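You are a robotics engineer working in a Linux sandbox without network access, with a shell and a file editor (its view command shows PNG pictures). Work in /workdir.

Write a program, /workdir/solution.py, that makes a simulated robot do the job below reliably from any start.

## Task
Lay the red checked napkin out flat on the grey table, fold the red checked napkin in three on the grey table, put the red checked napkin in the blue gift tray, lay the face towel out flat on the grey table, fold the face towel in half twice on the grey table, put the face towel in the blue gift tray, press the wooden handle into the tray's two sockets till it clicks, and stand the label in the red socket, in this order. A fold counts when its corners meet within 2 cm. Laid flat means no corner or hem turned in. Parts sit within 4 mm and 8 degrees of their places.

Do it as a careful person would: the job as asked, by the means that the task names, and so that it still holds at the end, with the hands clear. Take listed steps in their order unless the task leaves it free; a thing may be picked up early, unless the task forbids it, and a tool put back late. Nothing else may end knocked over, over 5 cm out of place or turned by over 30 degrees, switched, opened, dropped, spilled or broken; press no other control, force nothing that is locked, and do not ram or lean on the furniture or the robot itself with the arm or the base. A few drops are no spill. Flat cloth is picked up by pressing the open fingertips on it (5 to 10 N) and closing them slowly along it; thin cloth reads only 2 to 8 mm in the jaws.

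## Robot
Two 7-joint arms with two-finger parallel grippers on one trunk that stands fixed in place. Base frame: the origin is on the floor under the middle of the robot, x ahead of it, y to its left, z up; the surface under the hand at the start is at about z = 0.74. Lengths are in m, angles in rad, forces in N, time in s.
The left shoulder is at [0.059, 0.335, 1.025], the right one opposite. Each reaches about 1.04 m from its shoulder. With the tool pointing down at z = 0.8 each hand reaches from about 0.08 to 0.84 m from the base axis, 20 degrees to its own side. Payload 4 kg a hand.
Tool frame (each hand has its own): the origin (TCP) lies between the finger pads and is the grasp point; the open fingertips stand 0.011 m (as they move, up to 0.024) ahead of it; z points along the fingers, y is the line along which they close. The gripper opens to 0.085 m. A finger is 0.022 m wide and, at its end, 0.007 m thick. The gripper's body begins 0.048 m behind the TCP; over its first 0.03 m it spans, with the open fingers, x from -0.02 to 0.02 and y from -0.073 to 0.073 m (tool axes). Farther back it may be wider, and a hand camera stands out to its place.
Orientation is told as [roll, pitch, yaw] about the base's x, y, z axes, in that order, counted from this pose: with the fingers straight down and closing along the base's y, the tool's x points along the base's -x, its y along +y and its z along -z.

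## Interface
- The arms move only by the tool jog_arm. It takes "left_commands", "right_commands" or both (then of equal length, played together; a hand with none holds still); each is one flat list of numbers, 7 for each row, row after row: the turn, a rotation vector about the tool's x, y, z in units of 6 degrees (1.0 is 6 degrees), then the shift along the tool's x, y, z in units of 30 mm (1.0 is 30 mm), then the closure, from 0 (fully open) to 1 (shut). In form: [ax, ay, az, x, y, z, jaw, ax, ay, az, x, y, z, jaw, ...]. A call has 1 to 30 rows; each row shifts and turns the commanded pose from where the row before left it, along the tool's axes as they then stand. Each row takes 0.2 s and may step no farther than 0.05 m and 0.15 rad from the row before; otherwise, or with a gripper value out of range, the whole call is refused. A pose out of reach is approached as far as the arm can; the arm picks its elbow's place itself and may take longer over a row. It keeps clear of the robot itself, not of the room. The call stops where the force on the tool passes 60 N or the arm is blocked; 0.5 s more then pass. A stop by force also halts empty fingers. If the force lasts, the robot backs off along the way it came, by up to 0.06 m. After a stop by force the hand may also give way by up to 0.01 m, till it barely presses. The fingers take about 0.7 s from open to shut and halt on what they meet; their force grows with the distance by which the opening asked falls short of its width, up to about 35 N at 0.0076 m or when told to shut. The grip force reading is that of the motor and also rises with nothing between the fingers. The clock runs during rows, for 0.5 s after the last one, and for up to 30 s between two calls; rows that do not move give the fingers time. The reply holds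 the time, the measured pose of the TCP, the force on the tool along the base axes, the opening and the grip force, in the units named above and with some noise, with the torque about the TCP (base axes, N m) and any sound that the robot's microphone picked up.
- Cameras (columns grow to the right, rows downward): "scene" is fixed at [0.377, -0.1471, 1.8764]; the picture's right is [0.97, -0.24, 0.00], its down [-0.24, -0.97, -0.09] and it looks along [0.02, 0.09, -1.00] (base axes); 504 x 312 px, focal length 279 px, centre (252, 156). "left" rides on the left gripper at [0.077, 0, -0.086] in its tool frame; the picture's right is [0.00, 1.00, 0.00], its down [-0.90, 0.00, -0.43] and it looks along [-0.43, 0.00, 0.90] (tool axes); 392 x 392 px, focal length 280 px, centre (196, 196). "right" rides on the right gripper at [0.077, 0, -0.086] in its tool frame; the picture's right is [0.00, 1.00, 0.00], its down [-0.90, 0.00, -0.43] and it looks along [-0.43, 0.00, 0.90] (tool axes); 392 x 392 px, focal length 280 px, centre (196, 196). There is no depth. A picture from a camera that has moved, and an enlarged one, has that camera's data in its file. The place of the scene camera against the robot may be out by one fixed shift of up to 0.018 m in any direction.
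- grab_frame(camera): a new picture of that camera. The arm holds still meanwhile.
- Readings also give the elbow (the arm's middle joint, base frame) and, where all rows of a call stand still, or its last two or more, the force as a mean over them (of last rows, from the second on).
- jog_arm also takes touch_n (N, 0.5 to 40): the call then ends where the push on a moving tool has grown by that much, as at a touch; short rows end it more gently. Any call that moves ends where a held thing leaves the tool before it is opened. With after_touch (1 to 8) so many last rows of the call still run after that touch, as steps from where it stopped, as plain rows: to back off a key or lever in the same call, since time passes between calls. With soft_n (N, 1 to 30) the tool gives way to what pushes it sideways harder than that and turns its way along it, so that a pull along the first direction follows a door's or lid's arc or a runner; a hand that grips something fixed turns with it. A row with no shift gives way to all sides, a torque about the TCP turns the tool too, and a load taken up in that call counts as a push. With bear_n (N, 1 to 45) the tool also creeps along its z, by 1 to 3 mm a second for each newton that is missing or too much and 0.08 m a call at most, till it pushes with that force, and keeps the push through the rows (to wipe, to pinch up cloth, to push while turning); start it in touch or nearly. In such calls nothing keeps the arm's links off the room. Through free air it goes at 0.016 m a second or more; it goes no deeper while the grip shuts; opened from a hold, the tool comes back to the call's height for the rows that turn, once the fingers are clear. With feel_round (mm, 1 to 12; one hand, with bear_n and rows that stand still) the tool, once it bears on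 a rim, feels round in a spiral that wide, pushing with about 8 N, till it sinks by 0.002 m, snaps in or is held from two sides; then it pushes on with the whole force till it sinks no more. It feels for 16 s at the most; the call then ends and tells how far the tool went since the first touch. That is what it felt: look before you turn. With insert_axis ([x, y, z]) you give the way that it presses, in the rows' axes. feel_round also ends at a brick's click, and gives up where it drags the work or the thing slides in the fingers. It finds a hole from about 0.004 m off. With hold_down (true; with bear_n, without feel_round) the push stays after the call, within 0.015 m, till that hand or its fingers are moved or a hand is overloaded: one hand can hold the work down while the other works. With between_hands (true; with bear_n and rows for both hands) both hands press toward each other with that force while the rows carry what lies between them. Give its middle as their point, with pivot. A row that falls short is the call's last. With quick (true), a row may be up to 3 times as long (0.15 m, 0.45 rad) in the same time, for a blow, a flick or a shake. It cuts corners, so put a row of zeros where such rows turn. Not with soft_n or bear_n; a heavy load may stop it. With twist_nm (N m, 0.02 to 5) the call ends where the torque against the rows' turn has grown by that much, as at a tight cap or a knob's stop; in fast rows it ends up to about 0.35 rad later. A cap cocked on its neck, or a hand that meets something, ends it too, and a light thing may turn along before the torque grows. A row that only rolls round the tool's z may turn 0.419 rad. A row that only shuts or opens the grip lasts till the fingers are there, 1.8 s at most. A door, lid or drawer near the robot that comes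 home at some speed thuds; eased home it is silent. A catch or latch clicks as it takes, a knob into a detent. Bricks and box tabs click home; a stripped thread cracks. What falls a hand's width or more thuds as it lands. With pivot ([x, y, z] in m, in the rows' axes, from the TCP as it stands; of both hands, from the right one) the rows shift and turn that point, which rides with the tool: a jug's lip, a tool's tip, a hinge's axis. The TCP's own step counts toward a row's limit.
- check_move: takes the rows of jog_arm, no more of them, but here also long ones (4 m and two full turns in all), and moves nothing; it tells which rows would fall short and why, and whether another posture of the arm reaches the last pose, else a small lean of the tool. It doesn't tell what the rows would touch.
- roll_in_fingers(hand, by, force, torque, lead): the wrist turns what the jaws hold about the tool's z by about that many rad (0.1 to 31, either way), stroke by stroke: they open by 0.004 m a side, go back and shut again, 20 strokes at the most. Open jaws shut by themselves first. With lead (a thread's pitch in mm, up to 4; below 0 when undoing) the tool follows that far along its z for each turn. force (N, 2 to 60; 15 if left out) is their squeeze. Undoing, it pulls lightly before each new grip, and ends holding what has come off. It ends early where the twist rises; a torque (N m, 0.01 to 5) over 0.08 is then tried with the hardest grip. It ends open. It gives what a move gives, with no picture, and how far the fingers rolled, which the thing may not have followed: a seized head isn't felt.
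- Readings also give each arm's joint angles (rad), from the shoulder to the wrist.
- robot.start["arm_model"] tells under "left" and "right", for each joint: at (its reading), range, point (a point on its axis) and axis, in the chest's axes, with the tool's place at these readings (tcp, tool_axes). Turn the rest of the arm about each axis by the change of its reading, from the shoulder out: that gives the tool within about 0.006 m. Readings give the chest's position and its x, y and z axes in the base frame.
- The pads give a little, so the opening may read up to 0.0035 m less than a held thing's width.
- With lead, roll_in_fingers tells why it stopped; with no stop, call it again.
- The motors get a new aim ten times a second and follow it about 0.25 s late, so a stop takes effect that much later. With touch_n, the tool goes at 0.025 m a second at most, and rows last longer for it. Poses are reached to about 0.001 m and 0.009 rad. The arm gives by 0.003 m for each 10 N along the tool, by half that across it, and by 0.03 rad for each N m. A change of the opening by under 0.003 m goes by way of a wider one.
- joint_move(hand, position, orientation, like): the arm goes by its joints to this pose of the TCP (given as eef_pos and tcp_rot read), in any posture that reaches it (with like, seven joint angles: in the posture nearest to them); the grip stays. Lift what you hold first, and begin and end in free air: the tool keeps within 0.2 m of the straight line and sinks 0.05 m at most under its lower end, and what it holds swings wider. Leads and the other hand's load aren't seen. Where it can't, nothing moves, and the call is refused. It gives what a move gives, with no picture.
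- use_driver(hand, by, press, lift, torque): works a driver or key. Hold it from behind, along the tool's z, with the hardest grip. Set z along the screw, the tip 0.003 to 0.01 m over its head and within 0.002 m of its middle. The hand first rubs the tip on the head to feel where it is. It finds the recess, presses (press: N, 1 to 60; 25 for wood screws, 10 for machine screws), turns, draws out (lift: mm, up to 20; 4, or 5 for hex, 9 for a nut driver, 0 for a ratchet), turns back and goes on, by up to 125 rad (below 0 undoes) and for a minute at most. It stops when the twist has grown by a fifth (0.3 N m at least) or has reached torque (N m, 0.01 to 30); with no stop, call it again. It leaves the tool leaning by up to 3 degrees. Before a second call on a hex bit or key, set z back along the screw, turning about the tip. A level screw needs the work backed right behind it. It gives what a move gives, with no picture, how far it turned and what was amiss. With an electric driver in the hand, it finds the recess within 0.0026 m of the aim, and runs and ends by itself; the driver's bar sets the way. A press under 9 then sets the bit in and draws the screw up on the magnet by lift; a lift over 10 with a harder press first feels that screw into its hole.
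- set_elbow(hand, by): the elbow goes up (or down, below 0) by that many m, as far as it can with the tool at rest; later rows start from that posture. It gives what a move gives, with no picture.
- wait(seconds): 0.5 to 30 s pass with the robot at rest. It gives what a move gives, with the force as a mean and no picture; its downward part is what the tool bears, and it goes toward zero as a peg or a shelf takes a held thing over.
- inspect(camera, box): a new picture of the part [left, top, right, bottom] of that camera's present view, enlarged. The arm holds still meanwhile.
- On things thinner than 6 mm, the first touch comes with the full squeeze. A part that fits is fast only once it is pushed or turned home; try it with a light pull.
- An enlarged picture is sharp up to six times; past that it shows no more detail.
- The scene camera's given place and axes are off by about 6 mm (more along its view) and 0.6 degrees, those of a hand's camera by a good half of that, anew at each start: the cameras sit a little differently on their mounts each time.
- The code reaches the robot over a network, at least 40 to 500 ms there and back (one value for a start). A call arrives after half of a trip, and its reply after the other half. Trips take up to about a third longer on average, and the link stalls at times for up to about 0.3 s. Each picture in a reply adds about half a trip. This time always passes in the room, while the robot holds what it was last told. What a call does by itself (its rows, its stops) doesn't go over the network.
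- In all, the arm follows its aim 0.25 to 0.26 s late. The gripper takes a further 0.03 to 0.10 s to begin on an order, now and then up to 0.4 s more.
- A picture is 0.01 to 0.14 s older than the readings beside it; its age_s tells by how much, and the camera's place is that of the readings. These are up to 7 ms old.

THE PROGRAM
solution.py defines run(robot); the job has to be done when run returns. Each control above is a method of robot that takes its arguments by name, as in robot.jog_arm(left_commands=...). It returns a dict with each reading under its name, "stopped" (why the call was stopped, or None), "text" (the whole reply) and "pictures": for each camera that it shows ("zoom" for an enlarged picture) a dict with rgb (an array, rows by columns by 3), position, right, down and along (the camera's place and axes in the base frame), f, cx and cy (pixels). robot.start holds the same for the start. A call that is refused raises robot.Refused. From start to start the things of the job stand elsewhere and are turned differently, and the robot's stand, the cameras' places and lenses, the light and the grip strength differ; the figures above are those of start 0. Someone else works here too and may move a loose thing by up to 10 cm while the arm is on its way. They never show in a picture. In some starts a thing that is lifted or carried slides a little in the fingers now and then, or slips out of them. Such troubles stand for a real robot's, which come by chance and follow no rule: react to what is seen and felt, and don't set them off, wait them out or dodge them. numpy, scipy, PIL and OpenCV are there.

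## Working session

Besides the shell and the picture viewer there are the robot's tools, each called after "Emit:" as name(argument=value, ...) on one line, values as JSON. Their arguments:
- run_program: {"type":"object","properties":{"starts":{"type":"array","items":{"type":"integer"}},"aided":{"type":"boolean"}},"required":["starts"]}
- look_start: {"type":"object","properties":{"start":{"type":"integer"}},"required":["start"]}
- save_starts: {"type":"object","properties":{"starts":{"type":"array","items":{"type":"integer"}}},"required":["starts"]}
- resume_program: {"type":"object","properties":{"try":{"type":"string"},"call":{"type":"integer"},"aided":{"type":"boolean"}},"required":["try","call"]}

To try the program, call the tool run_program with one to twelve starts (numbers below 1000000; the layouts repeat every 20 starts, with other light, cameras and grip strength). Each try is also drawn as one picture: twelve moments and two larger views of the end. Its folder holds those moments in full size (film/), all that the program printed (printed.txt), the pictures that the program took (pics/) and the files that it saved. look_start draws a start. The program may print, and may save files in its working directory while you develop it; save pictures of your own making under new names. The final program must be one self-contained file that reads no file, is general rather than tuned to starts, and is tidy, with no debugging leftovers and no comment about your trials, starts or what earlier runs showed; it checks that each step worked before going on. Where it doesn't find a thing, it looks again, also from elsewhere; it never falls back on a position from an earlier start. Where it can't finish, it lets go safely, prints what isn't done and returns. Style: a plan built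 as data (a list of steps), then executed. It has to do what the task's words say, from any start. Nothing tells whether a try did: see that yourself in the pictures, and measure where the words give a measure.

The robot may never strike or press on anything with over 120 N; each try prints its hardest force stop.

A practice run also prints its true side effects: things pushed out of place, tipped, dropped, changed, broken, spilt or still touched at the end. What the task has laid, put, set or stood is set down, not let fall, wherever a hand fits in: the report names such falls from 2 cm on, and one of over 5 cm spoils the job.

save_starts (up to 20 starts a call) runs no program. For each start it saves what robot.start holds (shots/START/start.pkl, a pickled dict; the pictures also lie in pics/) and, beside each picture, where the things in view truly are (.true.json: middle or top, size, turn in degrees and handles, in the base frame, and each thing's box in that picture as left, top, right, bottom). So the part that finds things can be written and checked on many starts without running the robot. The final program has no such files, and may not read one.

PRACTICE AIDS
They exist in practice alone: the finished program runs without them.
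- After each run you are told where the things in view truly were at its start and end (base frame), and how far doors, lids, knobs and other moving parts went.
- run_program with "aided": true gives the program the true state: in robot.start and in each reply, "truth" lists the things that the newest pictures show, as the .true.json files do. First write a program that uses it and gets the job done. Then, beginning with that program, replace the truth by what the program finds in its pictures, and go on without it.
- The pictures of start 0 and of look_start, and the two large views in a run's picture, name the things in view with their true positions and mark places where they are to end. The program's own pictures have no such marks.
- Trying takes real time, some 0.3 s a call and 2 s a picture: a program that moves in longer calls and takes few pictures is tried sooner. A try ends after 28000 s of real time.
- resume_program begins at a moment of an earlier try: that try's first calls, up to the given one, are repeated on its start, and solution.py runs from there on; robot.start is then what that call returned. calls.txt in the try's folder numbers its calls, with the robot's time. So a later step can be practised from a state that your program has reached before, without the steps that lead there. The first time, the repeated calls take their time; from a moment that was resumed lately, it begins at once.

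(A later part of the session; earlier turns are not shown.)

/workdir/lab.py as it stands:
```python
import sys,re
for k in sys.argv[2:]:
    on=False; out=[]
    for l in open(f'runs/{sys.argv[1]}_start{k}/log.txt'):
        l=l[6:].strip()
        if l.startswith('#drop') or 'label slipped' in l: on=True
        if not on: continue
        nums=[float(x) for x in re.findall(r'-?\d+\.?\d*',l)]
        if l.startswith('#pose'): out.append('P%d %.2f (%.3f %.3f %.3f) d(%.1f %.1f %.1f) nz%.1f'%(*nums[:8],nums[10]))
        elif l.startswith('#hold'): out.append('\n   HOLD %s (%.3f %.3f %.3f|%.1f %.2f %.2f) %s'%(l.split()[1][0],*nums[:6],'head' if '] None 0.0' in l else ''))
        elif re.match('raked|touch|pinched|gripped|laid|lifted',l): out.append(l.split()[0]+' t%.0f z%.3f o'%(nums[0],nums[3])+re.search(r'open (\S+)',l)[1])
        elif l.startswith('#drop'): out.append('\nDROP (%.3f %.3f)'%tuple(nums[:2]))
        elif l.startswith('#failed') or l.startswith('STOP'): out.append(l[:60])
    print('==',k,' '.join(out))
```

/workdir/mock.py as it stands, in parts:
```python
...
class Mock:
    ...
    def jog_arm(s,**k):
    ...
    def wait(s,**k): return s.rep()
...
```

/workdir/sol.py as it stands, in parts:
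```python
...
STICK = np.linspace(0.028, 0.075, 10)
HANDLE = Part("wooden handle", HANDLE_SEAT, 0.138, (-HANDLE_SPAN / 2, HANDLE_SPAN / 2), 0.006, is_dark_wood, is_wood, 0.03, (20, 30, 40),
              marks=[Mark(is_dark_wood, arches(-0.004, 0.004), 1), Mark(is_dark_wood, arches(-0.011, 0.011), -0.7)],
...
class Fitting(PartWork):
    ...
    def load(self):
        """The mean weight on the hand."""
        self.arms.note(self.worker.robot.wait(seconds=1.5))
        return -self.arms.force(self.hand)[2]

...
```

View /workdir/tmp/m.png

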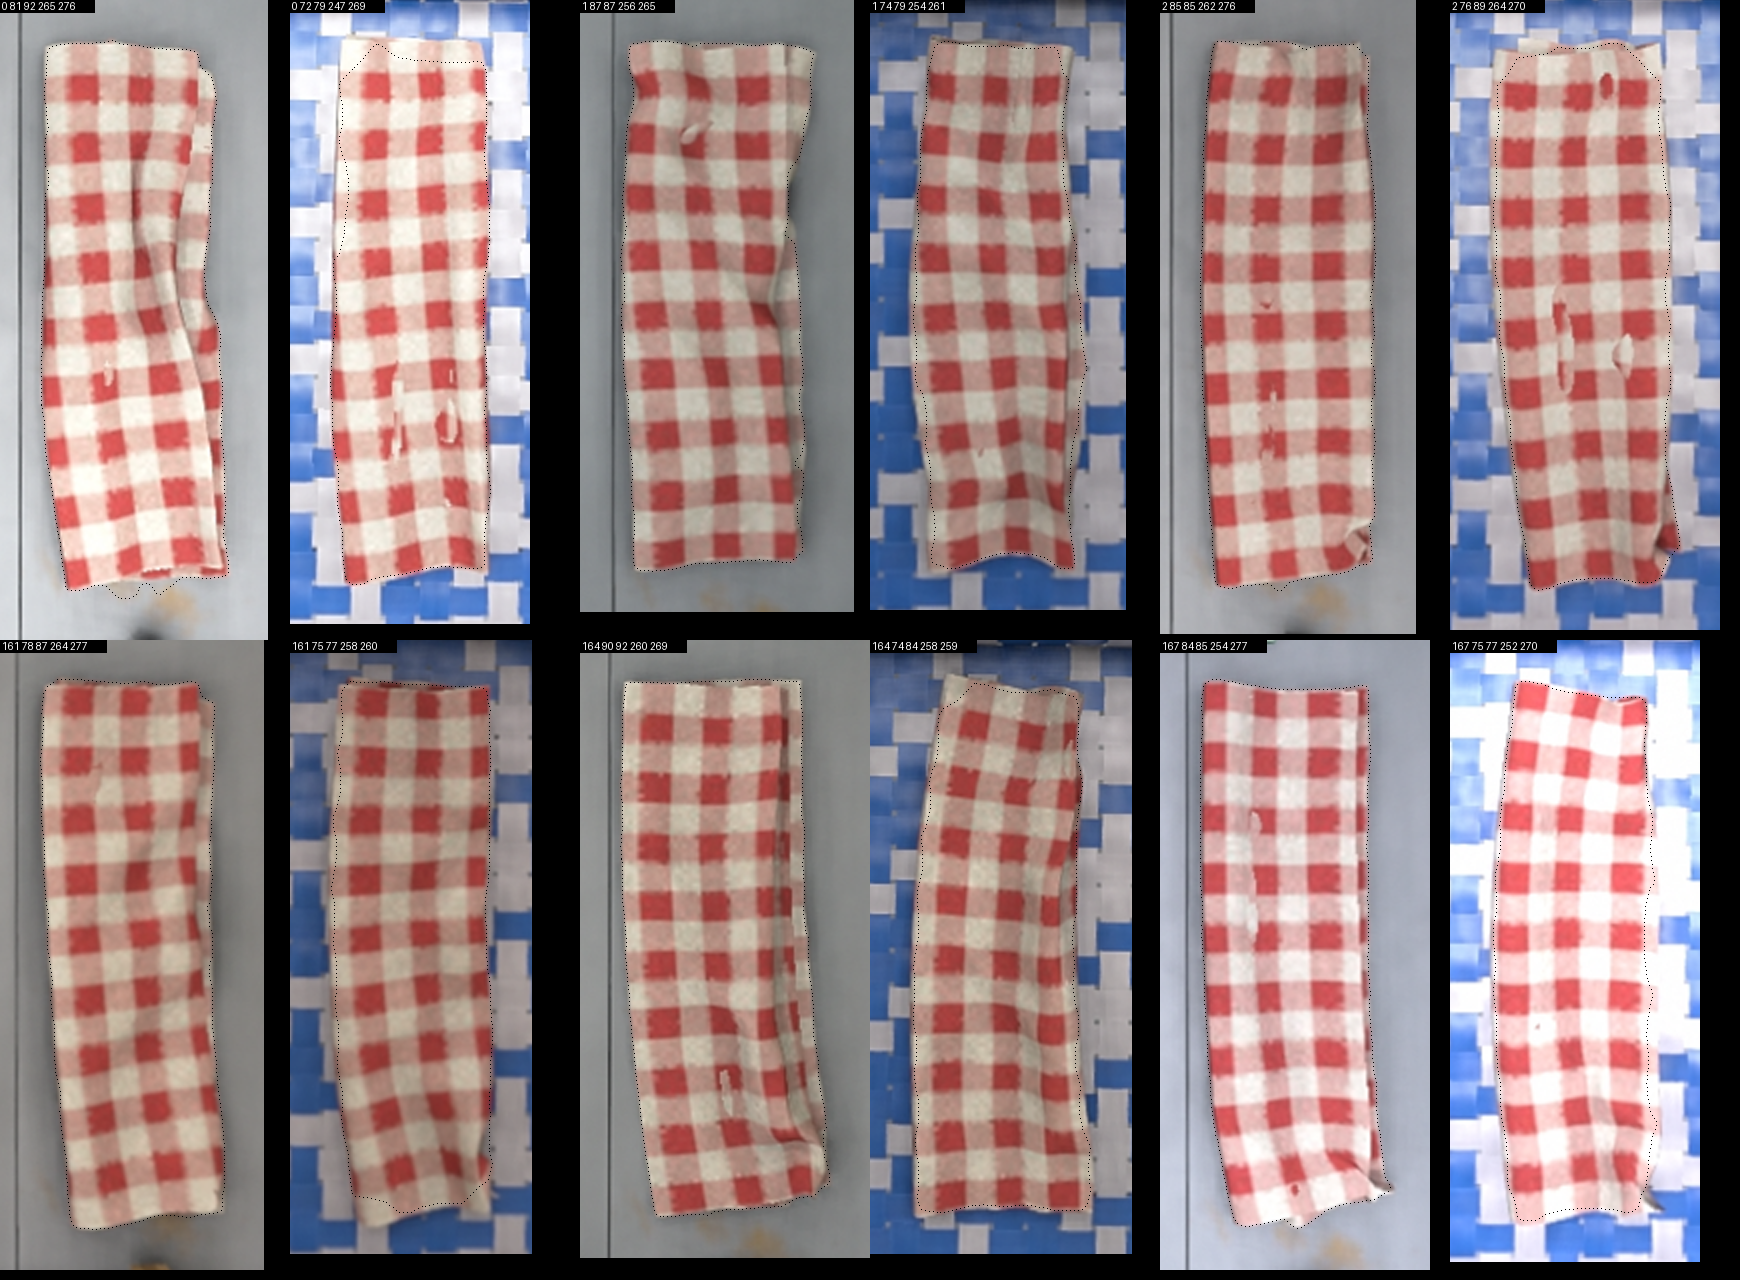

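Emit:
run_program(starts=[0,1,2,3,4,5,6,7,8])

```text
start 0: the program ran to its end; ended at 478 s after 239 calls; force stops 0; side effects: none; picture: runs/035_start0/film.png
truly, at the start (base frame, m): red checked napkin middle [0.412, 0.218, 0.767]; grey table top [0.605, -0.1, 0.74], turned -90.0 degrees; blue gift tray top [0.5, -0.415, 0.743], turned -90.0 degrees; face towel middle [0.636, 0.221, 0.76]; label middle [0.584, 0.062, 0.79], turned -76.0 degrees; tray handle middle [0.62, -0.093, 0.819], turned -76.0 degrees; woven table mat middle [0.394, 0.215, 0.741], turned -89.0 degrees; woven table mat middle [0.631, 0.247, 0.741], turned -86.0 degrees; trimmings holder middle [0.617, -0.069, 0.752], turned -76.0 degrees; gift tray middle [0.492, -0.415, 0.769], turned -90.0 degrees
truly, at the end (base frame, m): red checked napkin middle [0.412, 0.218, 0.767]; grey table top [0.605, -0.1, 0.74], turned -90.0 degrees; blue gift tray top [0.5, -0.416, 0.743], turned -90.0 degrees; face towel middle [0.636, 0.221, 0.76]; label middle [0.62, 0.02, 0.79], turned -93.0 degrees; tray handle middle [0.5, -0.416, 0.834], turned -90.0 degrees; trimmings holder middle [0.616, -0.116, 0.752], turned -92.0 degrees; woven table mat middle [0.631, 0.247, 0.741], turned -86.0 degrees; woven table mat middle [0.394, 0.215, 0.741], turned -89.0 degrees

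start 1: the program ran to its end; ended at 488 s after 244 calls; force stops 0; side effects: none; picture: runs/035_start1/film.png
truly, at the start (base frame, m): red checked napkin middle [0.41, 0.22, 0.767]; grey table top [0.605, -0.1, 0.74], turned -90.0 degrees; blue gift tray top [0.5, -0.415, 0.743], turned -90.0 degrees; face towel middle [0.636, 0.224, 0.761]; label middle [0.631, 0.026, 0.79], turned -80.0 degrees; tray handle middle [0.655, -0.131, 0.819], turned -80.0 degrees; woven table mat middle [0.403, 0.22, 0.741], turned -96.0 degrees; woven table mat middle [0.625, 0.217, 0.741], turned -93.0 degrees; gift tray middle [0.492, -0.415, 0.769], turned -90.0 degrees; trimmings holder middle [0.654, -0.107, 0.752], turned -80.0 degrees
truly, at the end (base frame, m): red checked napkin middle [0.41, 0.22, 0.767]; grey table top [0.605, -0.1, 0.74], turned -90.0 degrees; blue gift tray top [0.501, -0.414, 0.743], turned -90.0 degrees; face towel middle [0.636, 0.224, 0.761]; label middle [0.616, 0.029, 0.79], turned -91.0 degrees; tray handle middle [0.501, -0.414, 0.834], turned -90.0 degrees; trimmings holder middle [0.615, -0.106, 0.752], turned -92.0 degrees; woven table mat middle [0.625, 0.217, 0.741], turned -93.0 degrees; woven table mat middle [0.403, 0.22, 0.741], turned -96.0 degrees

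start 2: the program ran to its end; ended at 471 s after 236 calls; force stops 0; side effects: none; picture: runs/035_start2/film.png
truly, at the start (base frame, m): red checked napkin middle [0.416, 0.217, 0.766]; grey table top [0.605, -0.1, 0.74], turned -90.0 degrees; blue gift tray top [0.5, -0.415, 0.743], turned -90.0 degrees; face towel middle [0.637, 0.221, 0.759]; label middle [0.664, 0.01, 0.79], turned -66.0 degrees; tray handle middle [0.725, -0.136, 0.819], turned -66.0 degrees; gift tray middle [0.492, -0.415, 0.769], turned -90.0 degrees; woven table mat middle [0.387, 0.156, 0.741], turned -88.0 degrees; trimmings holder middle [0.719, -0.113, 0.752], turned -66.0 degrees; woven table mat middle [0.649, 0.163, 0.741], turned -98.0 degrees
truly, at the end (base frame, m): red checked napkin middle [0.416, 0.217, 0.766]; grey table top [0.605, -0.1, 0.74], turned -90.0 degrees; face towel middle [0.637, 0.221, 0.759]; label middle [0.609, 0.017, 0.79], turned -88.0 degrees; tray handle middle [0.501, -0.414, 0.834], turned -90.0 degrees; trimmings holder middle [0.611, -0.116, 0.752], turned -89.0 degrees; woven table mat middle [0.387, 0.156, 0.741], turned -88.0 degrees

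start 3: the program ran to its end; ended at 477 s after 246 calls; force stops 0; side effects: none; picture: runs/035_start3/film.png
truly, at the start (base frame, m): red checked napkin middle [0.412, 0.22, 0.768]; grey table top [0.605, -0.1, 0.74], turned -90.0 degrees; blue gift tray top [0.5, -0.415, 0.743], turned -90.0 degrees; face towel middle [0.638, 0.22, 0.76]; label middle [0.722, 0.054, 0.79], turned -98.0 degrees; tray handle middle [0.698, -0.103, 0.819], turned -98.0 degrees; woven table mat middle [0.624, 0.253, 0.741], turned -88.0 degrees; woven table mat middle [0.396, 0.236, 0.741], turned -95.0 degrees; trimmings holder middle [0.704, -0.079, 0.752], turned -98.0 degrees; gift tray middle [0.492, -0.415, 0.769], turned -90.0 degrees
truly, at the end (base frame, m): red checked napkin middle [0.412, 0.22, 0.768]; grey table top [0.605, -0.1, 0.74], turned -90.0 degrees; blue gift tray top [0.501, -0.414, 0.743], turned -90.0 degrees; face towel middle [0.638, 0.22, 0.76]; label middle [0.714, -0.15, 0.743], turned 26.0 degrees; tray handle middle [0.501, -0.414, 0.834], turned -90.0 degrees; trimmings holder middle [0.608, -0.116, 0.752], turned -90.0 degrees; woven table mat middle [0.624, 0.253, 0.741], turned -88.0 degrees; woven table mat middle [0.396, 0.236, 0.741], turned -95.0 degrees
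Could not jam: the label is not to be had from the holder.
Could not jam: the label is not to be had from the holder.
Not done: jam.

start 4: the program ran to its end; ended at 508 s after 238 calls; force stops 0; side effects: none; picture: runs/035_start4/film.png
truly, at the start (base frame, m): red checked napkin middle [0.412, 0.219, 0.768]; grey table top [0.605, -0.1, 0.74], turned -90.0 degrees; blue gift tray top [0.5, -0.415, 0.743], turned -90.0 degrees; face towel middle [0.636, 0.223, 0.76]; label middle [0.588, 0.031, 0.79], turned -76.0 degrees; tray handle middle [0.623, -0.124, 0.819], turned -76.0 degrees; trimmings holder middle [0.62, -0.1, 0.752], turned -76.0 degrees; gift tray middle [0.492, -0.415, 0.769], turned -90.0 degrees; woven table mat middle [0.398, 0.238, 0.741], turned -82.0 degrees; woven table mat middle [0.648, 0.201, 0.741], turned -81.0 degrees
truly, at the end (base frame, m): red checked napkin middle [0.412, 0.219, 0.768]; grey table top [0.605, -0.1, 0.74], turned -90.0 degrees; blue gift tray top [0.5, -0.415, 0.743], turned -90.0 degrees; face towel middle [0.636, 0.223, 0.76]; label middle [0.614, 0.032, 0.79], turned -90.0 degrees; tray handle middle [0.5, -0.415, 0.834], turned -90.0 degrees; trimmings holder middle [0.613, -0.108, 0.752], turned -90.0 degrees; woven table mat middle [0.648, 0.201, 0.741], turned -81.0 degrees; woven table mat middle [0.398, 0.238, 0.741], turned -82.0 degrees

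start 5: the program ran to its end; ended at 593 s after 306 calls; force stops 0; side effects: none; picture: runs/035_start5/film.png
truly, at the start (base frame, m): red checked napkin middle [0.413, 0.225, 0.768]; grey table top [0.605, -0.1, 0.74], turned -90.0 degrees; blue gift tray top [0.5, -0.415, 0.743], turned -90.0 degrees; face towel middle [0.636, 0.222, 0.76]; label middle [0.663, 0.043, 0.79], turned -114.0 degrees; tray handle middle [0.597, -0.102, 0.819], turned -114.0 degrees; trimmings holder middle [0.609, -0.081, 0.752], turned -114.0 degrees; gift tray middle [0.492, -0.415, 0.769], turned -90.0 degrees; woven table mat middle [0.383, 0.155, 0.741], turned -89.0 degrees; woven table mat middle [0.595, 0.257, 0.741], turned -91.0 degrees
truly, at the end (base frame, m): red checked napkin middle [0.413, 0.225, 0.768]; grey table top [0.605, -0.1, 0.74], turned -90.0 degrees; blue gift tray top [0.501, -0.417, 0.743], turned -90.0 degrees; face towel middle [0.636, 0.222, 0.76]; label middle [0.317, -0.418, 0.813], turned -90.0 degrees; tray handle middle [0.501, -0.417, 0.834], turned -90.0 degrees; woven table mat middle [0.595, 0.257, 0.741], turned -91.0 degrees; trimmings holder middle [0.612, -0.113, 0.752], turned -92.0 degrees; woven table mat middle [0.383, 0.155, 0.741], turned -89.0 degrees; gift tray middle [0.493, -0.417, 0.769], turned -90.0 degrees; woven caddy middle [0.84, 0.39, 0.795], turned -86.0 degrees
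Could not stand the label in the red socket: the label slipped out of the fingers.
Could not stand the label in the red socket: the label slipped out of the fingers.
Could not stand the label in the red socket: the label slipped out of the fingers.

start 6: the program ran to its end; ended at 531 s after 296 calls; force stops 0; side effects: none; picture: runs/035_start6/film.png
truly, at the start (base frame, m): red checked napkin middle [0.411, 0.219, 0.767]; grey table top [0.605, -0.1, 0.74], turned -90.0 degrees; blue gift tray top [0.5, -0.415, 0.743], turned -90.0 degrees; face towel middle [0.637, 0.22, 0.759]; label middle [0.555, 0.065, 0.79], turned -82.0 degrees; tray handle middle [0.575, -0.092, 0.819], turned -82.0 degrees; woven table mat middle [0.396, 0.118, 0.741], turned -82.0 degrees; trimmings holder middle [0.575, -0.068, 0.752], turned -82.0 degrees; gift tray middle [0.492, -0.415, 0.769], turned -90.0 degrees; woven table mat middle [0.654, 0.216, 0.741], turned -93.0 degrees
truly, at the end (base frame, m): red checked napkin middle [0.411, 0.219, 0.767]; grey table top [0.605, -0.1, 0.74], turned -90.0 degrees; blue gift tray top [0.502, -0.413, 0.743], turned -90.0 degrees; face towel middle [0.637, 0.22, 0.759]; label middle [0.318, -0.41, 0.813], turned 89.0 degrees; tray handle middle [0.502, -0.413, 0.834], turned -90.0 degrees; woven table mat middle [0.654, 0.216, 0.741], turned -93.0 degrees; trimmings holder middle [0.611, -0.109, 0.752], turned -90.0 degrees; woven table mat middle [0.396, 0.118, 0.741], turned -82.0 degrees; gift tray middle [0.494, -0.413, 0.769], turned -90.0 degrees; woven caddy middle [0.84, 0.39, 0.795], turned -86.0 degrees
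Could not stand the label in the red socket: the label slipped out of the fingers.

start 7: the program ran to its end; ended at 523 s after 278 calls; force stops 0; side effects: none; picture: runs/035_start7/film.png
truly, at the start (base frame, m): red checked napkin middle [0.401, 0.225, 0.764]; grey table top [0.605, -0.1, 0.74], turned -90.0 degrees; blue gift tray top [0.5, -0.415, 0.743], turned -90.0 degrees; face towel middle [0.636, 0.224, 0.762]; label middle [0.648, 0.065, 0.79], turned -92.0 degrees; tray handle middle [0.638, -0.094, 0.819], turned -92.0 degrees; trimmings holder middle [0.642, -0.07, 0.752], turned -92.0 degrees; woven table mat middle [0.387, 0.127, 0.741], turned -90.0 degrees; gift tray middle [0.492, -0.415, 0.769], turned -90.0 degrees; woven table mat middle [0.651, 0.221, 0.741], turned -98.0 degrees
truly, at the end (base frame, m): red checked napkin middle [0.401, 0.225, 0.764]; grey table top [0.605, -0.1, 0.74], turned -90.0 degrees; blue gift tray top [0.501, -0.411, 0.743], turned -91.0 degrees; face towel middle [0.636, 0.224, 0.762]; label middle [0.387, -0.42, 0.746], turned 68.0 degrees; tray handle middle [0.501, -0.411, 0.834], turned -90.0 degrees; gift tray middle [0.493, -0.411, 0.769], turned -91.0 degrees; woven table mat middle [0.387, 0.127, 0.741], turned -90.0 degrees; woven table mat middle [0.651, 0.221, 0.741], turned -98.0 degrees
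Could not stand the label in the red socket: the label slipped out of the fingers.
Could not stand the label in the red socket: the label slipped out of the fingers.
Could not stand the label in the red socket: the label slipped out of the fingers.
Could not stand the label in the red socket: the label slipped out of the fingers.
Could not stand the label in the red socket: the label slipped out of the fingers.
Could not stand the label in the red socket: the label slipped out of the fingers.

start 8: the program ran to its end; ended at 485 s after 265 calls; force stops 0; side effects: none; picture: runs/035_start8/film.png
truly, at the start (base frame, m): red checked napkin middle [0.41, 0.219, 0.767]; grey table top [0.605, -0.1, 0.74], turned -90.0 degrees; blue gift tray top [0.5, -0.415, 0.743], turned -90.0 degrees; face towel middle [0.633, 0.223, 0.759]; label middle [0.602, 0.057, 0.79], turned -70.0 degrees; tray handle middle [0.654, -0.093, 0.819], turned -70.0 degrees; woven table mat middle [0.401, 0.2, 0.741], turned -88.0 degrees; gift tray middle [0.492, -0.415, 0.769], turned -90.0 degrees; woven table mat middle [0.661, 0.234, 0.741], turned -92.0 degrees; trimmings holder middle [0.649, -0.069, 0.752], turned -70.0 degrees
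truly, at the end (base frame, m): red checked napkin middle [0.41, 0.219, 0.767]; grey table top [0.605, -0.1, 0.74], turned -90.0 degrees; blue gift tray top [0.5, -0.412, 0.743], turned -90.0 degrees; face towel middle [0.633, 0.223, 0.759]; label middle [0.314, -0.411, 0.813], turned -91.0 degrees; tray handle middle [0.5, -0.412, 0.834], turned -90.0 degrees; gift tray middle [0.492, -0.412, 0.769], turned -90.0 degrees; woven table mat middle [0.401, 0.2, 0.741], turned -88.0 degrees; woven table mat middle [0.661, 0.234, 0.741], turned -92.0 degrees
Could not stand the label in the red socket: the label slipped out of the fingers.
Could not stand the label in the red socket: the label slipped out of the fingers.
```

```bash
cd /workdir; for k in 0 1 4 2 3 5 6 7 8; do echo "== $k: $(grep '#load' runs/035_start$k/log.txt | sed 's/wooden handle/H/; s/label/L/' | awk '{printf "%s r%s %+.1f o%.1f | ", $3,$4*1000,$6,$7*1000}')"; done; python3 lab.py 035 5 6 7 8
```

```text
== 0: H r1.6 +0.2 o6.5 | L r0 -0.9 o2.8 | L r0 +0.3 o3.1 | L r0 +0.6 o3.1 | L r0 -0.3 o4.8 | L r0 +1.2 o4.7 | L r1.6 +1.2 o4.7 | L r0 -0.4 o3.1 | L r0 +0.0 o5.1 | L r0 +0.1 o4.9 | L r0 -0.7 o4.9 | L r0 -0.7 o4.8 | L r0 +0.8 o4.8 | L r1.6 +1.3 o2.8 | 
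== 1: H r1.6 -0.5 o6.7 | H r2.6 -0.1 o6.7 | L r0 -0.1 o4.5 | L r0 -0.7 o4.8 | L r0 -0.2 o4.4 | L r0 -0.1 o4.5 | L r0 -0.6 o4.9 | L r0 +0.6 o4.7 | L r1.6 +0.3 o4.7 | L r0 +0.2 o4.6 | L r1.6 +0.3 o4.6 | L r2.6 +0.2 o4.6 | L r3.6 +0.7 o4.6 | L r0 +0.6 o4.8 | L r0 +1.3 o4.9 | L r0 +1.1 o4.8 | L r1.6 +1.2 o4.8 | 
== 4: H r1.6 +1.4 o7.0 | L r0 -0.3 o5.0 | L r0 +0.6 o2.7 | L r0 +0.5 o4.6 | L r0 -0.2 o3.0 | L r0 +0.7 o4.9 | L r0 +0.5 o4.8 | L r0 +0.2 o2.7 | L r0 +0.4 o4.9 | L r0 +0.0 o4.6 | L r0 +0.8 o5.0 | L r0 +0.7 o5.1 | L r1.6 +1.2 o5.1 | 
== 2: H r1.6 -1.0 o6.8 | L r1.6 +0.4 o3.0 | L r1.6 -0.4 o4.7 | L r1.6 -0.7 o4.4 | L r1.6 -0.5 o4.8 | L r1.6 +0.1 o4.5 | L r1.6 -0.1 o4.5 | L r1.6 +1.6 o5.1 | L r1.6 -0.4 o4.9 | L r1.6 +0.5 o4.7 | L r1.6 -0.2 o4.5 | L r1.6 +1.7 o4.9 | 
== 3: H r1.6 +0.6 o6.8 | H r2.6 +0.8 o6.8 | L r1.6 +0.4 o4.8 | L r1.6 +0.0 o4.8 | L r1.6 -0.1 o4.8 | L r1.6 -0.6 o4.9 | L r1.6 -0.9 o4.8 | L r1.6 +0.4 o4.9 | L r1.6 +0.5 o4.8 | L r2.6 +1.7 o4.8 | L r3.6 +0.5 o4.8 | 
== 5: H r1.6 +0.9 o6.6 | L r1.6 -0.3 o2.5 | 
== 6: H r1.6 +1.0 o6.7 | L r1.6 -0.9 o2.8 | 
== 7: H r1.6 +0.5 o6.9 | L r1.6 -0.6 o4.8 | 
== 8: H r1.6 +1.1 o7.1 | L r1.6 -0.6 o4.9 | 
== 5 
DROP (0.410 -0.402) #failed the label slipped out of the fingers P32 0.85 (0.364 -0.379 0.746) d(1.0 0.1 -0.0) nz1.0 P35 0.83 (0.366 -0.378 0.752) d(1.0 0.0 -0.1) nz0.9 
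   HOLD r (0.416 -0.376 0.767|-0.2 0.12 0.00)  touch t220 z0.768 o0.0215 pinched t223 z0.772 o0.0002 P42 0.87 (0.366 -0.367 0.743) d(1.0 -0.2 0.0) nz1.0 P45 0.84 (0.368 -0.369 0.751) d(1.0 -0.2 -0.1) nz1.0 
   HOLD r (0.417 -0.377 0.767|-0.2 0.10 0.00)  touch t261 z0.768 o0.0217 pinched t269 z0.769 o0.0049 STOP stopped in row 3 (right hand): the held thing left the  #failed the label slipped out of the fingers P52 0.87 (0.365 -0.367 0.743) d(1.0 -0.2 0.0) nz1.0 P55 0.84 (0.366 -0.367 0.749) d(1.0 -0.2 -0.0) nz1.0 
   HOLD r (0.432 -0.381 0.767|-0.2 0.04 0.00)  touch t307 z0.767 o0.0207 pinched t310 z0.768 o0.0047 lifted t313 z0.866 o0.0047 laid t323 z0.764 o0.0047 P62 0.84 (0.401 -0.128 0.749) d(1.0 0.0 -0.1) nz1.0 P65 0.85 (0.395 -0.124 0.743) d(1.0 -0.1 -0.0) nz1.0 
   HOLD l (0.443 -0.127 0.764|-0.1 0.00 0.00)  touch t369 z0.764 o0.0208 pinched t372 z0.764 o0.0049 lifted t376 z0.864 o0.0049 gripped t391 z0.900 o0.0028 
DROP (0.410 -0.357) #failed the label slipped out of the fingers P77 0.68 (0.440 -0.332 0.771) d(-0.8 -0.5 -0.4) nz0.5 P80 0.72 (0.446 -0.328 0.769) d(-0.8 -0.5 -0.3) nz0.5 
   HOLD r (0.386 -0.363 0.772|-2.6 0.26 0.00)  touch t460 z0.769 o0.0215 pinched t463 z0.769 o0.0049 lifted t467 z0.870 o0.0049 laid t479 z0.774 o0.0049 P87 0.85 (0.413 -0.112 0.743) d(1.0 -0.3 -0.0) nz1.0 P90 0.86 (0.408 -0.105 0.743) d(0.9 -0.4 -0.0) nz1.0 
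   HOLD l (0.452 -0.124 0.764|2.7 -0.00 -0.00)  touch t524 z0.764 o0.0218 pinched t531 z0.764 o0.0049 lifted t535 z0.864 o0.0049 gripped t551 z0.901 o0.0029
== 6 
DROP (0.410 -0.353) #failed the label slipped out of the fingers P31 0.81 (0.445 -0.361 0.745) d(-0.9 0.4 -0.0) nz1.0 P34 0.87 (0.445 -0.359 0.744) d(-0.9 0.4 0.1) nz1.0 
   HOLD r (0.409 -0.356 0.766|-0.6 0.09 0.52)  touch t207 z0.772 o0.0208 pinched t209 z0.768 o0.0001 raked t215 z0.771 o0.0001 P41 0.84 (0.445 -0.362 0.744) d(-0.9 0.4 0.0) nz1.0 P44 0.82 (0.446 -0.366 0.751) d(-0.9 0.4 -0.1) nz1.0 
   HOLD r (0.408 -0.359 0.765|-3.6 0.10 -0.52)  touch t258 z0.772 o0.0205 pinched t261 z0.768 o0.0002 raked t267 z0.772 o0.0002 P51 0.83 (0.446 -0.360 0.743) d(-1.0 0.3 0.0) nz1.0 P54 0.80 (0.448 -0.363 0.751) d(-0.9 0.3 -0.1) nz1.0 
   HOLD r (0.409 -0.360 0.765|-3.5 0.10 -0.52)  touch t310 z0.772 o0.0202 pinched t311 z0.767 o0.0002 raked t318 z0.770 o0.0002 P61 0.83 (0.434 -0.398 0.747) d(-1.0 0.0 -0.0) nz1.0 P64 0.80 (0.439 -0.400 0.750) d(-1.0 0.0 -0.1) nz1.0 
   HOLD r (0.371 -0.397 0.765|-3.2 0.10 0.00)  touch t359 z0.768 o0.0216 pinched t366 z0.772 o0.0001 P71 0.82 (0.435 -0.401 0.743) d(-1.0 0.1 0.0) nz1.0 P74 0.80 (0.438 -0.402 0.753) d(-1.0 0.1 -0.1) nz0.9 
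   HOLD r (0.388 -0.398 0.767|-0.3 -0.13 -0.00)  touch t406 z0.768 o0.0213 pinched t414 z0.769 o0.0049 lifted t418 z0.868 o0.0049 STOP stopped in row 17 (right hand): the held thing left the laid t430 z0.769 o0.0 P81 0.83 (0.409 -0.128 0.743) d(1.0 -0.0 -0.0) nz1.0 P84 0.85 (0.402 -0.122 0.743) d(1.0 -0.1 0.0) nz1.0 
   HOLD l (0.450 -0.128 0.764|-0.1 -0.01 0.00)  touch t476 z0.764 o0.0202 pinched t478 z0.764 o0.0049 lifted t482 z0.864 o0.0049 gripped t497 z0.900 o0.0028
== 7 
DROP (0.410 -0.369) #failed the label slipped out of the fingers P32 0.80 (0.350 -0.391 0.749) d(1.0 -0.2 -0.1) nz1.0 P35 0.80 (0.358 -0.394 0.751) d(1.0 -0.1 -0.1) nz1.0 
   HOLD r (0.407 -0.402 0.767|-0.3 0.11 0.00)  touch t220 z0.768 o0.0211 pinched t222 z0.769 o0.0047 STOP stopped in row 3 (right hand): the held thing left the  #failed the label slipped out of the fingers P42 0.79 (0.351 -0.386 0.749) d(1.0 -0.3 -0.0) nz1.0 P45 0.80 (0.352 -0.383 0.744) d(0.9 -0.3 0.0) nz1.0 
   HOLD r (0.414 -0.405 0.767|-0.3 -0.03 0.00)  touch t262 z0.767 o0.0211 pinched t265 z0.767 o0.0046 lifted t268 z0.867 o0.0046 laid t279 z0.764 o0.0046 P52 0.81 (0.402 -0.122 0.743) d(1.0 -0.0 -0.0) nz1.0 P55 0.84 (0.402 -0.121 0.743) d(1.0 -0.1 0.0) nz1.0 
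   HOLD l (0.450 -0.124 0.764|-0.1 -0.00 0.00)  touch t326 z0.764 o0.0204 pinched t328 z0.764 o0.0046 lifted t332 z0.864 o0.0046 gripped t348 z0.902 o0.0028 
DROP (0.360 -0.412) #failed the label slipped out of the fingers P67 0.79 (0.423 -0.435 0.750) d(-0.9 0.3 -0.1) nz1.0 P70 0.81 (0.423 -0.435 0.750) d(-0.9 0.3 -0.1) nz1.0 
   HOLD r (0.376 -0.420 0.767|-0.4 -0.10 -0.00)  touch t419 z0.768 o0.0211 pinched t421 z0.769 o0.0046 STOP stopped in row 4 (right hand): the held thing left the  #failed the label slipped out of the fingers P77 0.80 (0.423 -0.434 0.750) d(-0.9 0.4 -0.1) nz1.0 P80 0.81 (0.423 -0.434 0.750) d(-0.9 0.4 -0.1) nz1.0 
   HOLD r (0.388 -0.420 0.767|-0.4 -0.09 -0.00)  touch t462 z0.768 o0.021 pinched t465 z0.769 o0.0045 STOP stopped in row 3 (right hand): the held thing left the  #failed the label slipped out of the fingers P87 0.80 (0.424 -0.434 0.748) d(-0.9 0.4 -0.1) nz1.0 P90 0.81 (0.423 -0.435 0.750) d(-0.9 0.4 -0.1) nz1.0 
   HOLD r (0.388 -0.420 0.767|-0.4 -0.09 -0.00)  touch t506 z0.768 o0.0214 pinched t513 z0.768 o0.005 STOP stopped in row 4 (right hand): the held thing left the  #failed the label slipped out of the fingers
== 8 
DROP (0.387 -0.408) #failed the label slipped out of the fingers P31 0.80 (0.456 -0.394 0.751) d(-0.9 -0.4 -0.1) nz1.0 P34 0.75 (0.456 -0.395 0.751) d(-0.9 -0.4 -0.1) nz1.0 
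   HOLD r (0.393 -0.419 0.765|-2.8 0.11 0.00)  touch t199 z0.768 o0.0208 pinched t206 z0.768 o0.0048 lifted t209 z0.868 o0.0048 laid t221 z0.764 o0.0048 P41 0.68 (0.406 -0.124 0.751) d(1.0 0.0 -0.1) nz1.0 P44 0.83 (0.399 -0.120 0.743) d(1.0 -0.1 -0.0) nz1.0 
   HOLD l (0.447 -0.123 0.764|-0.1 0.00 0.00)  touch t262 z0.764 o0.0207 pinched t265 z0.764 o0.0051 lifted t269 z0.864 o0.0051 gripped t284 z0.901 o0.0027 
DROP (0.410 -0.359) #failed the label slipped out of the fingers P56 0.81 (0.444 -0.364 0.749) d(-0.8 -0.6 -0.1) nz1.0 P59 0.67 (0.440 -0.367 0.746) d(-0.8 -0.6 0.0) nz1.0 
   HOLD r (0.388 -0.408 0.767|-2.5 -0.00 0.00)  touch t348 z0.767 o0.0215 pinched t355 z0.767 o0.0048 lifted t359 z0.867 o0.0048 laid t371 z0.764 o0.0048 P66 0.70 (0.405 -0.123 0.751) d(1.0 -0.0 -0.1) nz1.0 P69 0.75 (0.398 -0.120 0.743) d(1.0 -0.1 0.0) nz1.0 
   HOLD l (0.446 -0.123 0.764|-0.1 -0.00 0.00)  touch t413 z0.764 o0.0212 pinched t415 z0.764 o0.0048 lifted t419 z0.864 o0.0048 gripped t434 z0.900 o0.0028
```

```bash
cd /workdir && grep -n -B2 -A2 wait runs/035_start1/calls.txt | cut -c1-200 | head -20; grep -l -a "mean" runs/035_start*/v0*.pkl | head -3; grep -rh -a -o ".\{80\}mean.\{120\}" runs/00*/log.txt runs/00*/printed.txt 2>/dev/null | head; grep '#load' runs/035_start1/log.txt; python3 - <<'E'
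import pickle
v,r=pickle.load(open('/workdir/runs/035_start1/v020.pkl','rb')); print(list(r)); print(r['text'])
E
```

```text
46-46 59.4 s inspect
47-47 63.0 s jog_arm
48:48 65.1 s wait
49-49 67.7 s jog_arm
50-50 68.4 s jog_arm
51-51 70.8 s jog_arm
52-52 76.7 s jog_arm
53:53 78.7 s wait
54:54 80.8 s wait
55-55 82.9 s jog_arm
56-56 88.7 s jog_arm
57:57 90.7 s wait
58:58 92.8 s wait
59-59 93.8 s jog_arm
60-60 96.5 s jog_arm
--
77-77 124.1 s inspect
78-78 128.1 s jog_arm
79:79 130.2 s wait
80-80 132.7 s jog_arm
runs/035_start1/v001.pkl
runs/035_start3/v001.pkl
runs/035_start5/v019.pkl
  228 #load wooden handle 0.0016 -0.0 -0.5 0.0067
  251 #load wooden handle 0.0026 -0.0 -0.1 0.0067
  363 #load label 0.0 0.4 -0.1 0.0045
  408 #load label 0.0 -0.0 -0.7 0.0048
  450 #load label 0.0 -0.2 -0.2 0.0044
  519 #load label 0.0 0.6 -0.1 0.0045
  562 #load label 0.0 0.4 -0.6 0.0049
  596 #load label 0.0 -0.6 0.6 0.0047
  611 #load label 0.0016 -0.6 0.3 0.0047
  644 #load label 0.0 -0.6 0.2 0.0046
  659 #load label 0.0016 -0.6 0.3 0.0046
  674 #load label 0.0026 -0.6 0.2 0.0046
  688 #load label 0.0036 -0.6 0.7 0.0046
  721 #load label 0.0 -0.4 0.6 0.0048
  751 #load label 0.0 -0.1 1.3 0.0049
  780 #load label 0.0 -0.7 1.1 0.0048
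  798 #load label 0.0016 -0.7 1.2 0.0048
['stopped', 'text', 'time', 'left_eef_pos', 'left_tcp_rot', 'left_ft_force', 'left_wrist_torque', 'left_opening', 'left_grasp_force', 'left_joint angles', 'left_elbow', 'right_eef_pos', 'right_tcp_rot', 'right_ft_force', 'right_wrist_torque', 'right_opening', 'right_grasp_force', 'right_joint angles', 'right_elbow', "left joints allow a turn about the tool's z of", 'chest position', 'chest axes']
time: 100.5
left_eef_pos: [0.371, 0.0846, 0.9621]
left_tcp_rot: [-0.74, -0.295, 0.002]
left_ft_force: [-0.1, -0.4, -0.3]
left_wrist_torque: [0.04, -0.01, 0.02]
left_opening: 0.085
left_grasp_force: 0.0
left_joint angles: [-0.888, 0.654, -1.491, 2.347, 0.476, 0.166, 2.423]
left_elbow: [0.2113, 0.5308, 1.3626]
right_eef_pos: [0.4404, -0.0966, 0.9109]
right_tcp_rot: [-0.004, 0.004, -1.573]
right_ft_force: [0.2, -0.5, 0.1]
right_wrist_torque: [-0.05, 0.0, 0.01]
right_opening: 0.0067
right_grasp_force: 28.1
right_joint angles: [0.12, 0.555, -0.642, 1.698, 0.375, 1.014, 0.679]
right_elbow: [0.2771, -0.3102, 1.3818]
left joints allow a turn about the tool's z of: [1.571, -6.283]
chest position: [-0.0, -0.0, 1.0249]
chest axes: [[1.0, 0.0, 0.0], [0.0, 1.0, 0.0], [0.0, 0.0, 1.0]]
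```

```bash
cd /workdir && cat > probe_body.py <<'E'
def go(robot):
    for i in range(2):
        r=robot.wait(seconds=1.5)
        print({k:v for k,v in r.items() if 'force' in k or 'mean' in k}); 
    print(r['text'])
    r=robot.jog_arm(right_commands=[0,0,0,0,0,0.1,0]+[0]*7*6)
    print({k:v for k,v in r.items() if 'force' in k or 'mean' in k}); print([l for l in r['text'].split('\n') if 'mean' in l])
    for i in range(8):
        r=robot.wait(seconds=1.5); print([l for l in r['text'].split('\n') if 'mean' in l and 'right' in l], r['right_ft_force'])
E
printf 'exec(open("/workdir/probe_body.py").read())\ndef run(robot): go(robot)\n' > solution.py
```

```text
(no output)
```

Emit:
run_program(starts=[0], aided=true)

```text
start 0: the program ran to its end; ended at 23 s after 11 calls; force stops 0; side effects: none; picture: runs/036_start0/film.png
truly, at the start (base frame, m): red checked napkin middle [0.412, 0.218, 0.767]; grey table top [0.605, -0.1, 0.74], turned -90.0 degrees; blue gift tray top [0.5, -0.415, 0.743], turned -90.0 degrees; face towel middle [0.636, 0.221, 0.76]; label middle [0.584, 0.062, 0.79], turned -76.0 degrees; tray handle middle [0.62, -0.093, 0.819], turned -76.0 degrees; woven table mat middle [0.394, 0.215, 0.741], turned -89.0 degrees; woven table mat middle [0.631, 0.247, 0.741], turned -86.0 degrees; trimmings holder middle [0.617, -0.069, 0.752], turned -76.0 degrees; gift tray middle [0.492, -0.415, 0.769], turned -90.0 degrees
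truly, at the end (base frame, m): red checked napkin middle [0.412, 0.218, 0.767]; grey table top [0.605, -0.1, 0.74], turned -90.0 degrees; blue gift tray top [0.5, -0.415, 0.743], turned -90.0 degrees; face towel middle [0.636, 0.221, 0.76]; label middle [0.584, 0.062, 0.79], turned -76.0 degrees; tray handle middle [0.62, -0.093, 0.819], turned -76.0 degrees; woven table mat middle [0.394, 0.215, 0.741], turned -89.0 degrees; woven table mat middle [0.631, 0.247, 0.741], turned -86.0 degrees; trimmings holder middle [0.617, -0.069, 0.752], turned -76.0 degrees; gift tray middle [0.492, -0.415, 0.769], turned -90.0 degrees
{'left_ft_force': [-1.0, 0.4, -0.5], 'left_mean force': [-0.04, -0.08, 0.07], 'left_grasp_force': 0.0, 'right_ft_force': [0.2, 0.0, 0.0], 'right_mean force': [0.13, -0.18, 0.02], 'right_grasp_force': 0.0}
{'left_ft_force': [0.3, -0.3, 0.7], 'left_mean force': [0.01, 0.3, -0.07], 'left_grasp_force': 0.1, 'right_ft_force': [0.3, 0.0, -0.7], 'right_mean force': [0.09, 0.08, -0.14], 'right_grasp_force': 0.0}
time: 4.1
left_eef_pos: [0.485, 0.2447, 1.0706]
left_tcp_rot: [0.0, 0.0, 0.0]
left_ft_force: [0.3, -0.3, 0.7]
left_mean force: [0.01, 0.3, -0.07]
left_wrist_torque: [0.01, -0.01, 0.02]
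left_opening: 0.0853
left_grasp_force: 0.1
left_joint angles: [-0.122, 0.332, -0.454, 1.414, 0.145, 1.429, 2.81]
left_elbow: [0.191, 0.3516, 1.4224]
right_eef_pos: [0.4334, -0.1536, 1.1014]
right_tcp_rot: [0.0, 0.0, 0.0]
right_ft_force: [0.3, 0.0, -0.7]
right_mean force: [0.09, 0.08, -0.14]
right_wrist_torque: [0.0, -0.03, -0.01]
right_opening: 0.0852
right_grasp_force: 0.0
right_joint angles: [0.03, 0.286, -0.565, 1.391, 0.152, 1.508, 2.555]
right_elbow: [0.1779, -0.333, 1.4289]
chest position: [0.0, -0.0001, 1.0249]
chest axes: [[1.0, 0.0, 0.0], [0.0, 1.0, 0.0], [0.0, 0.0, 1.0]]
{'left_ft_force': [0.2, 0.8, -0.1], 'left_mean force': [0.02, -0.02, -0.03], 'left_grasp_force': 0.0, 'right_ft_force': [-0.2, 0.2, 0.4], 'right_mean force': [-0.18, -0.22, -0.12], 'right_grasp_force': 0.1}
['left_mean force: [0.02, -0.02, -0.03]', 'right_mean force: [-0.18, -0.22, -0.12]']
['right_mean force: [-0.13, -0.09, -0.05]'] [0.1, -0.7, -0.4]
['right_mean force: [-0.06, -0.14, 0.07]'] [-1.0, 0.1, -0.1]
['right_mean force: [-0.13, 0.02, -0.18]'] [0.0, 0.8, 0.9]
['right_mean force: [0.1, 0.02, 0.1]'] [0.1, -0.3, 0.5]
['right_mean force: [-0.09, 0.04, 0.05]'] [-0.4, -0.3, 0.2]
['right_mean force: [-0.04, -0.12, -0.05]'] [-0.4, -0.6, -0.2]
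['right_mean force: [-0.08, 0.09, -0.22]'] [0.0, -0.2, -0.7]
['right_mean force: [0.01, -0.01, -0.03]'] [-0.6, 0.4, 1.2]
```

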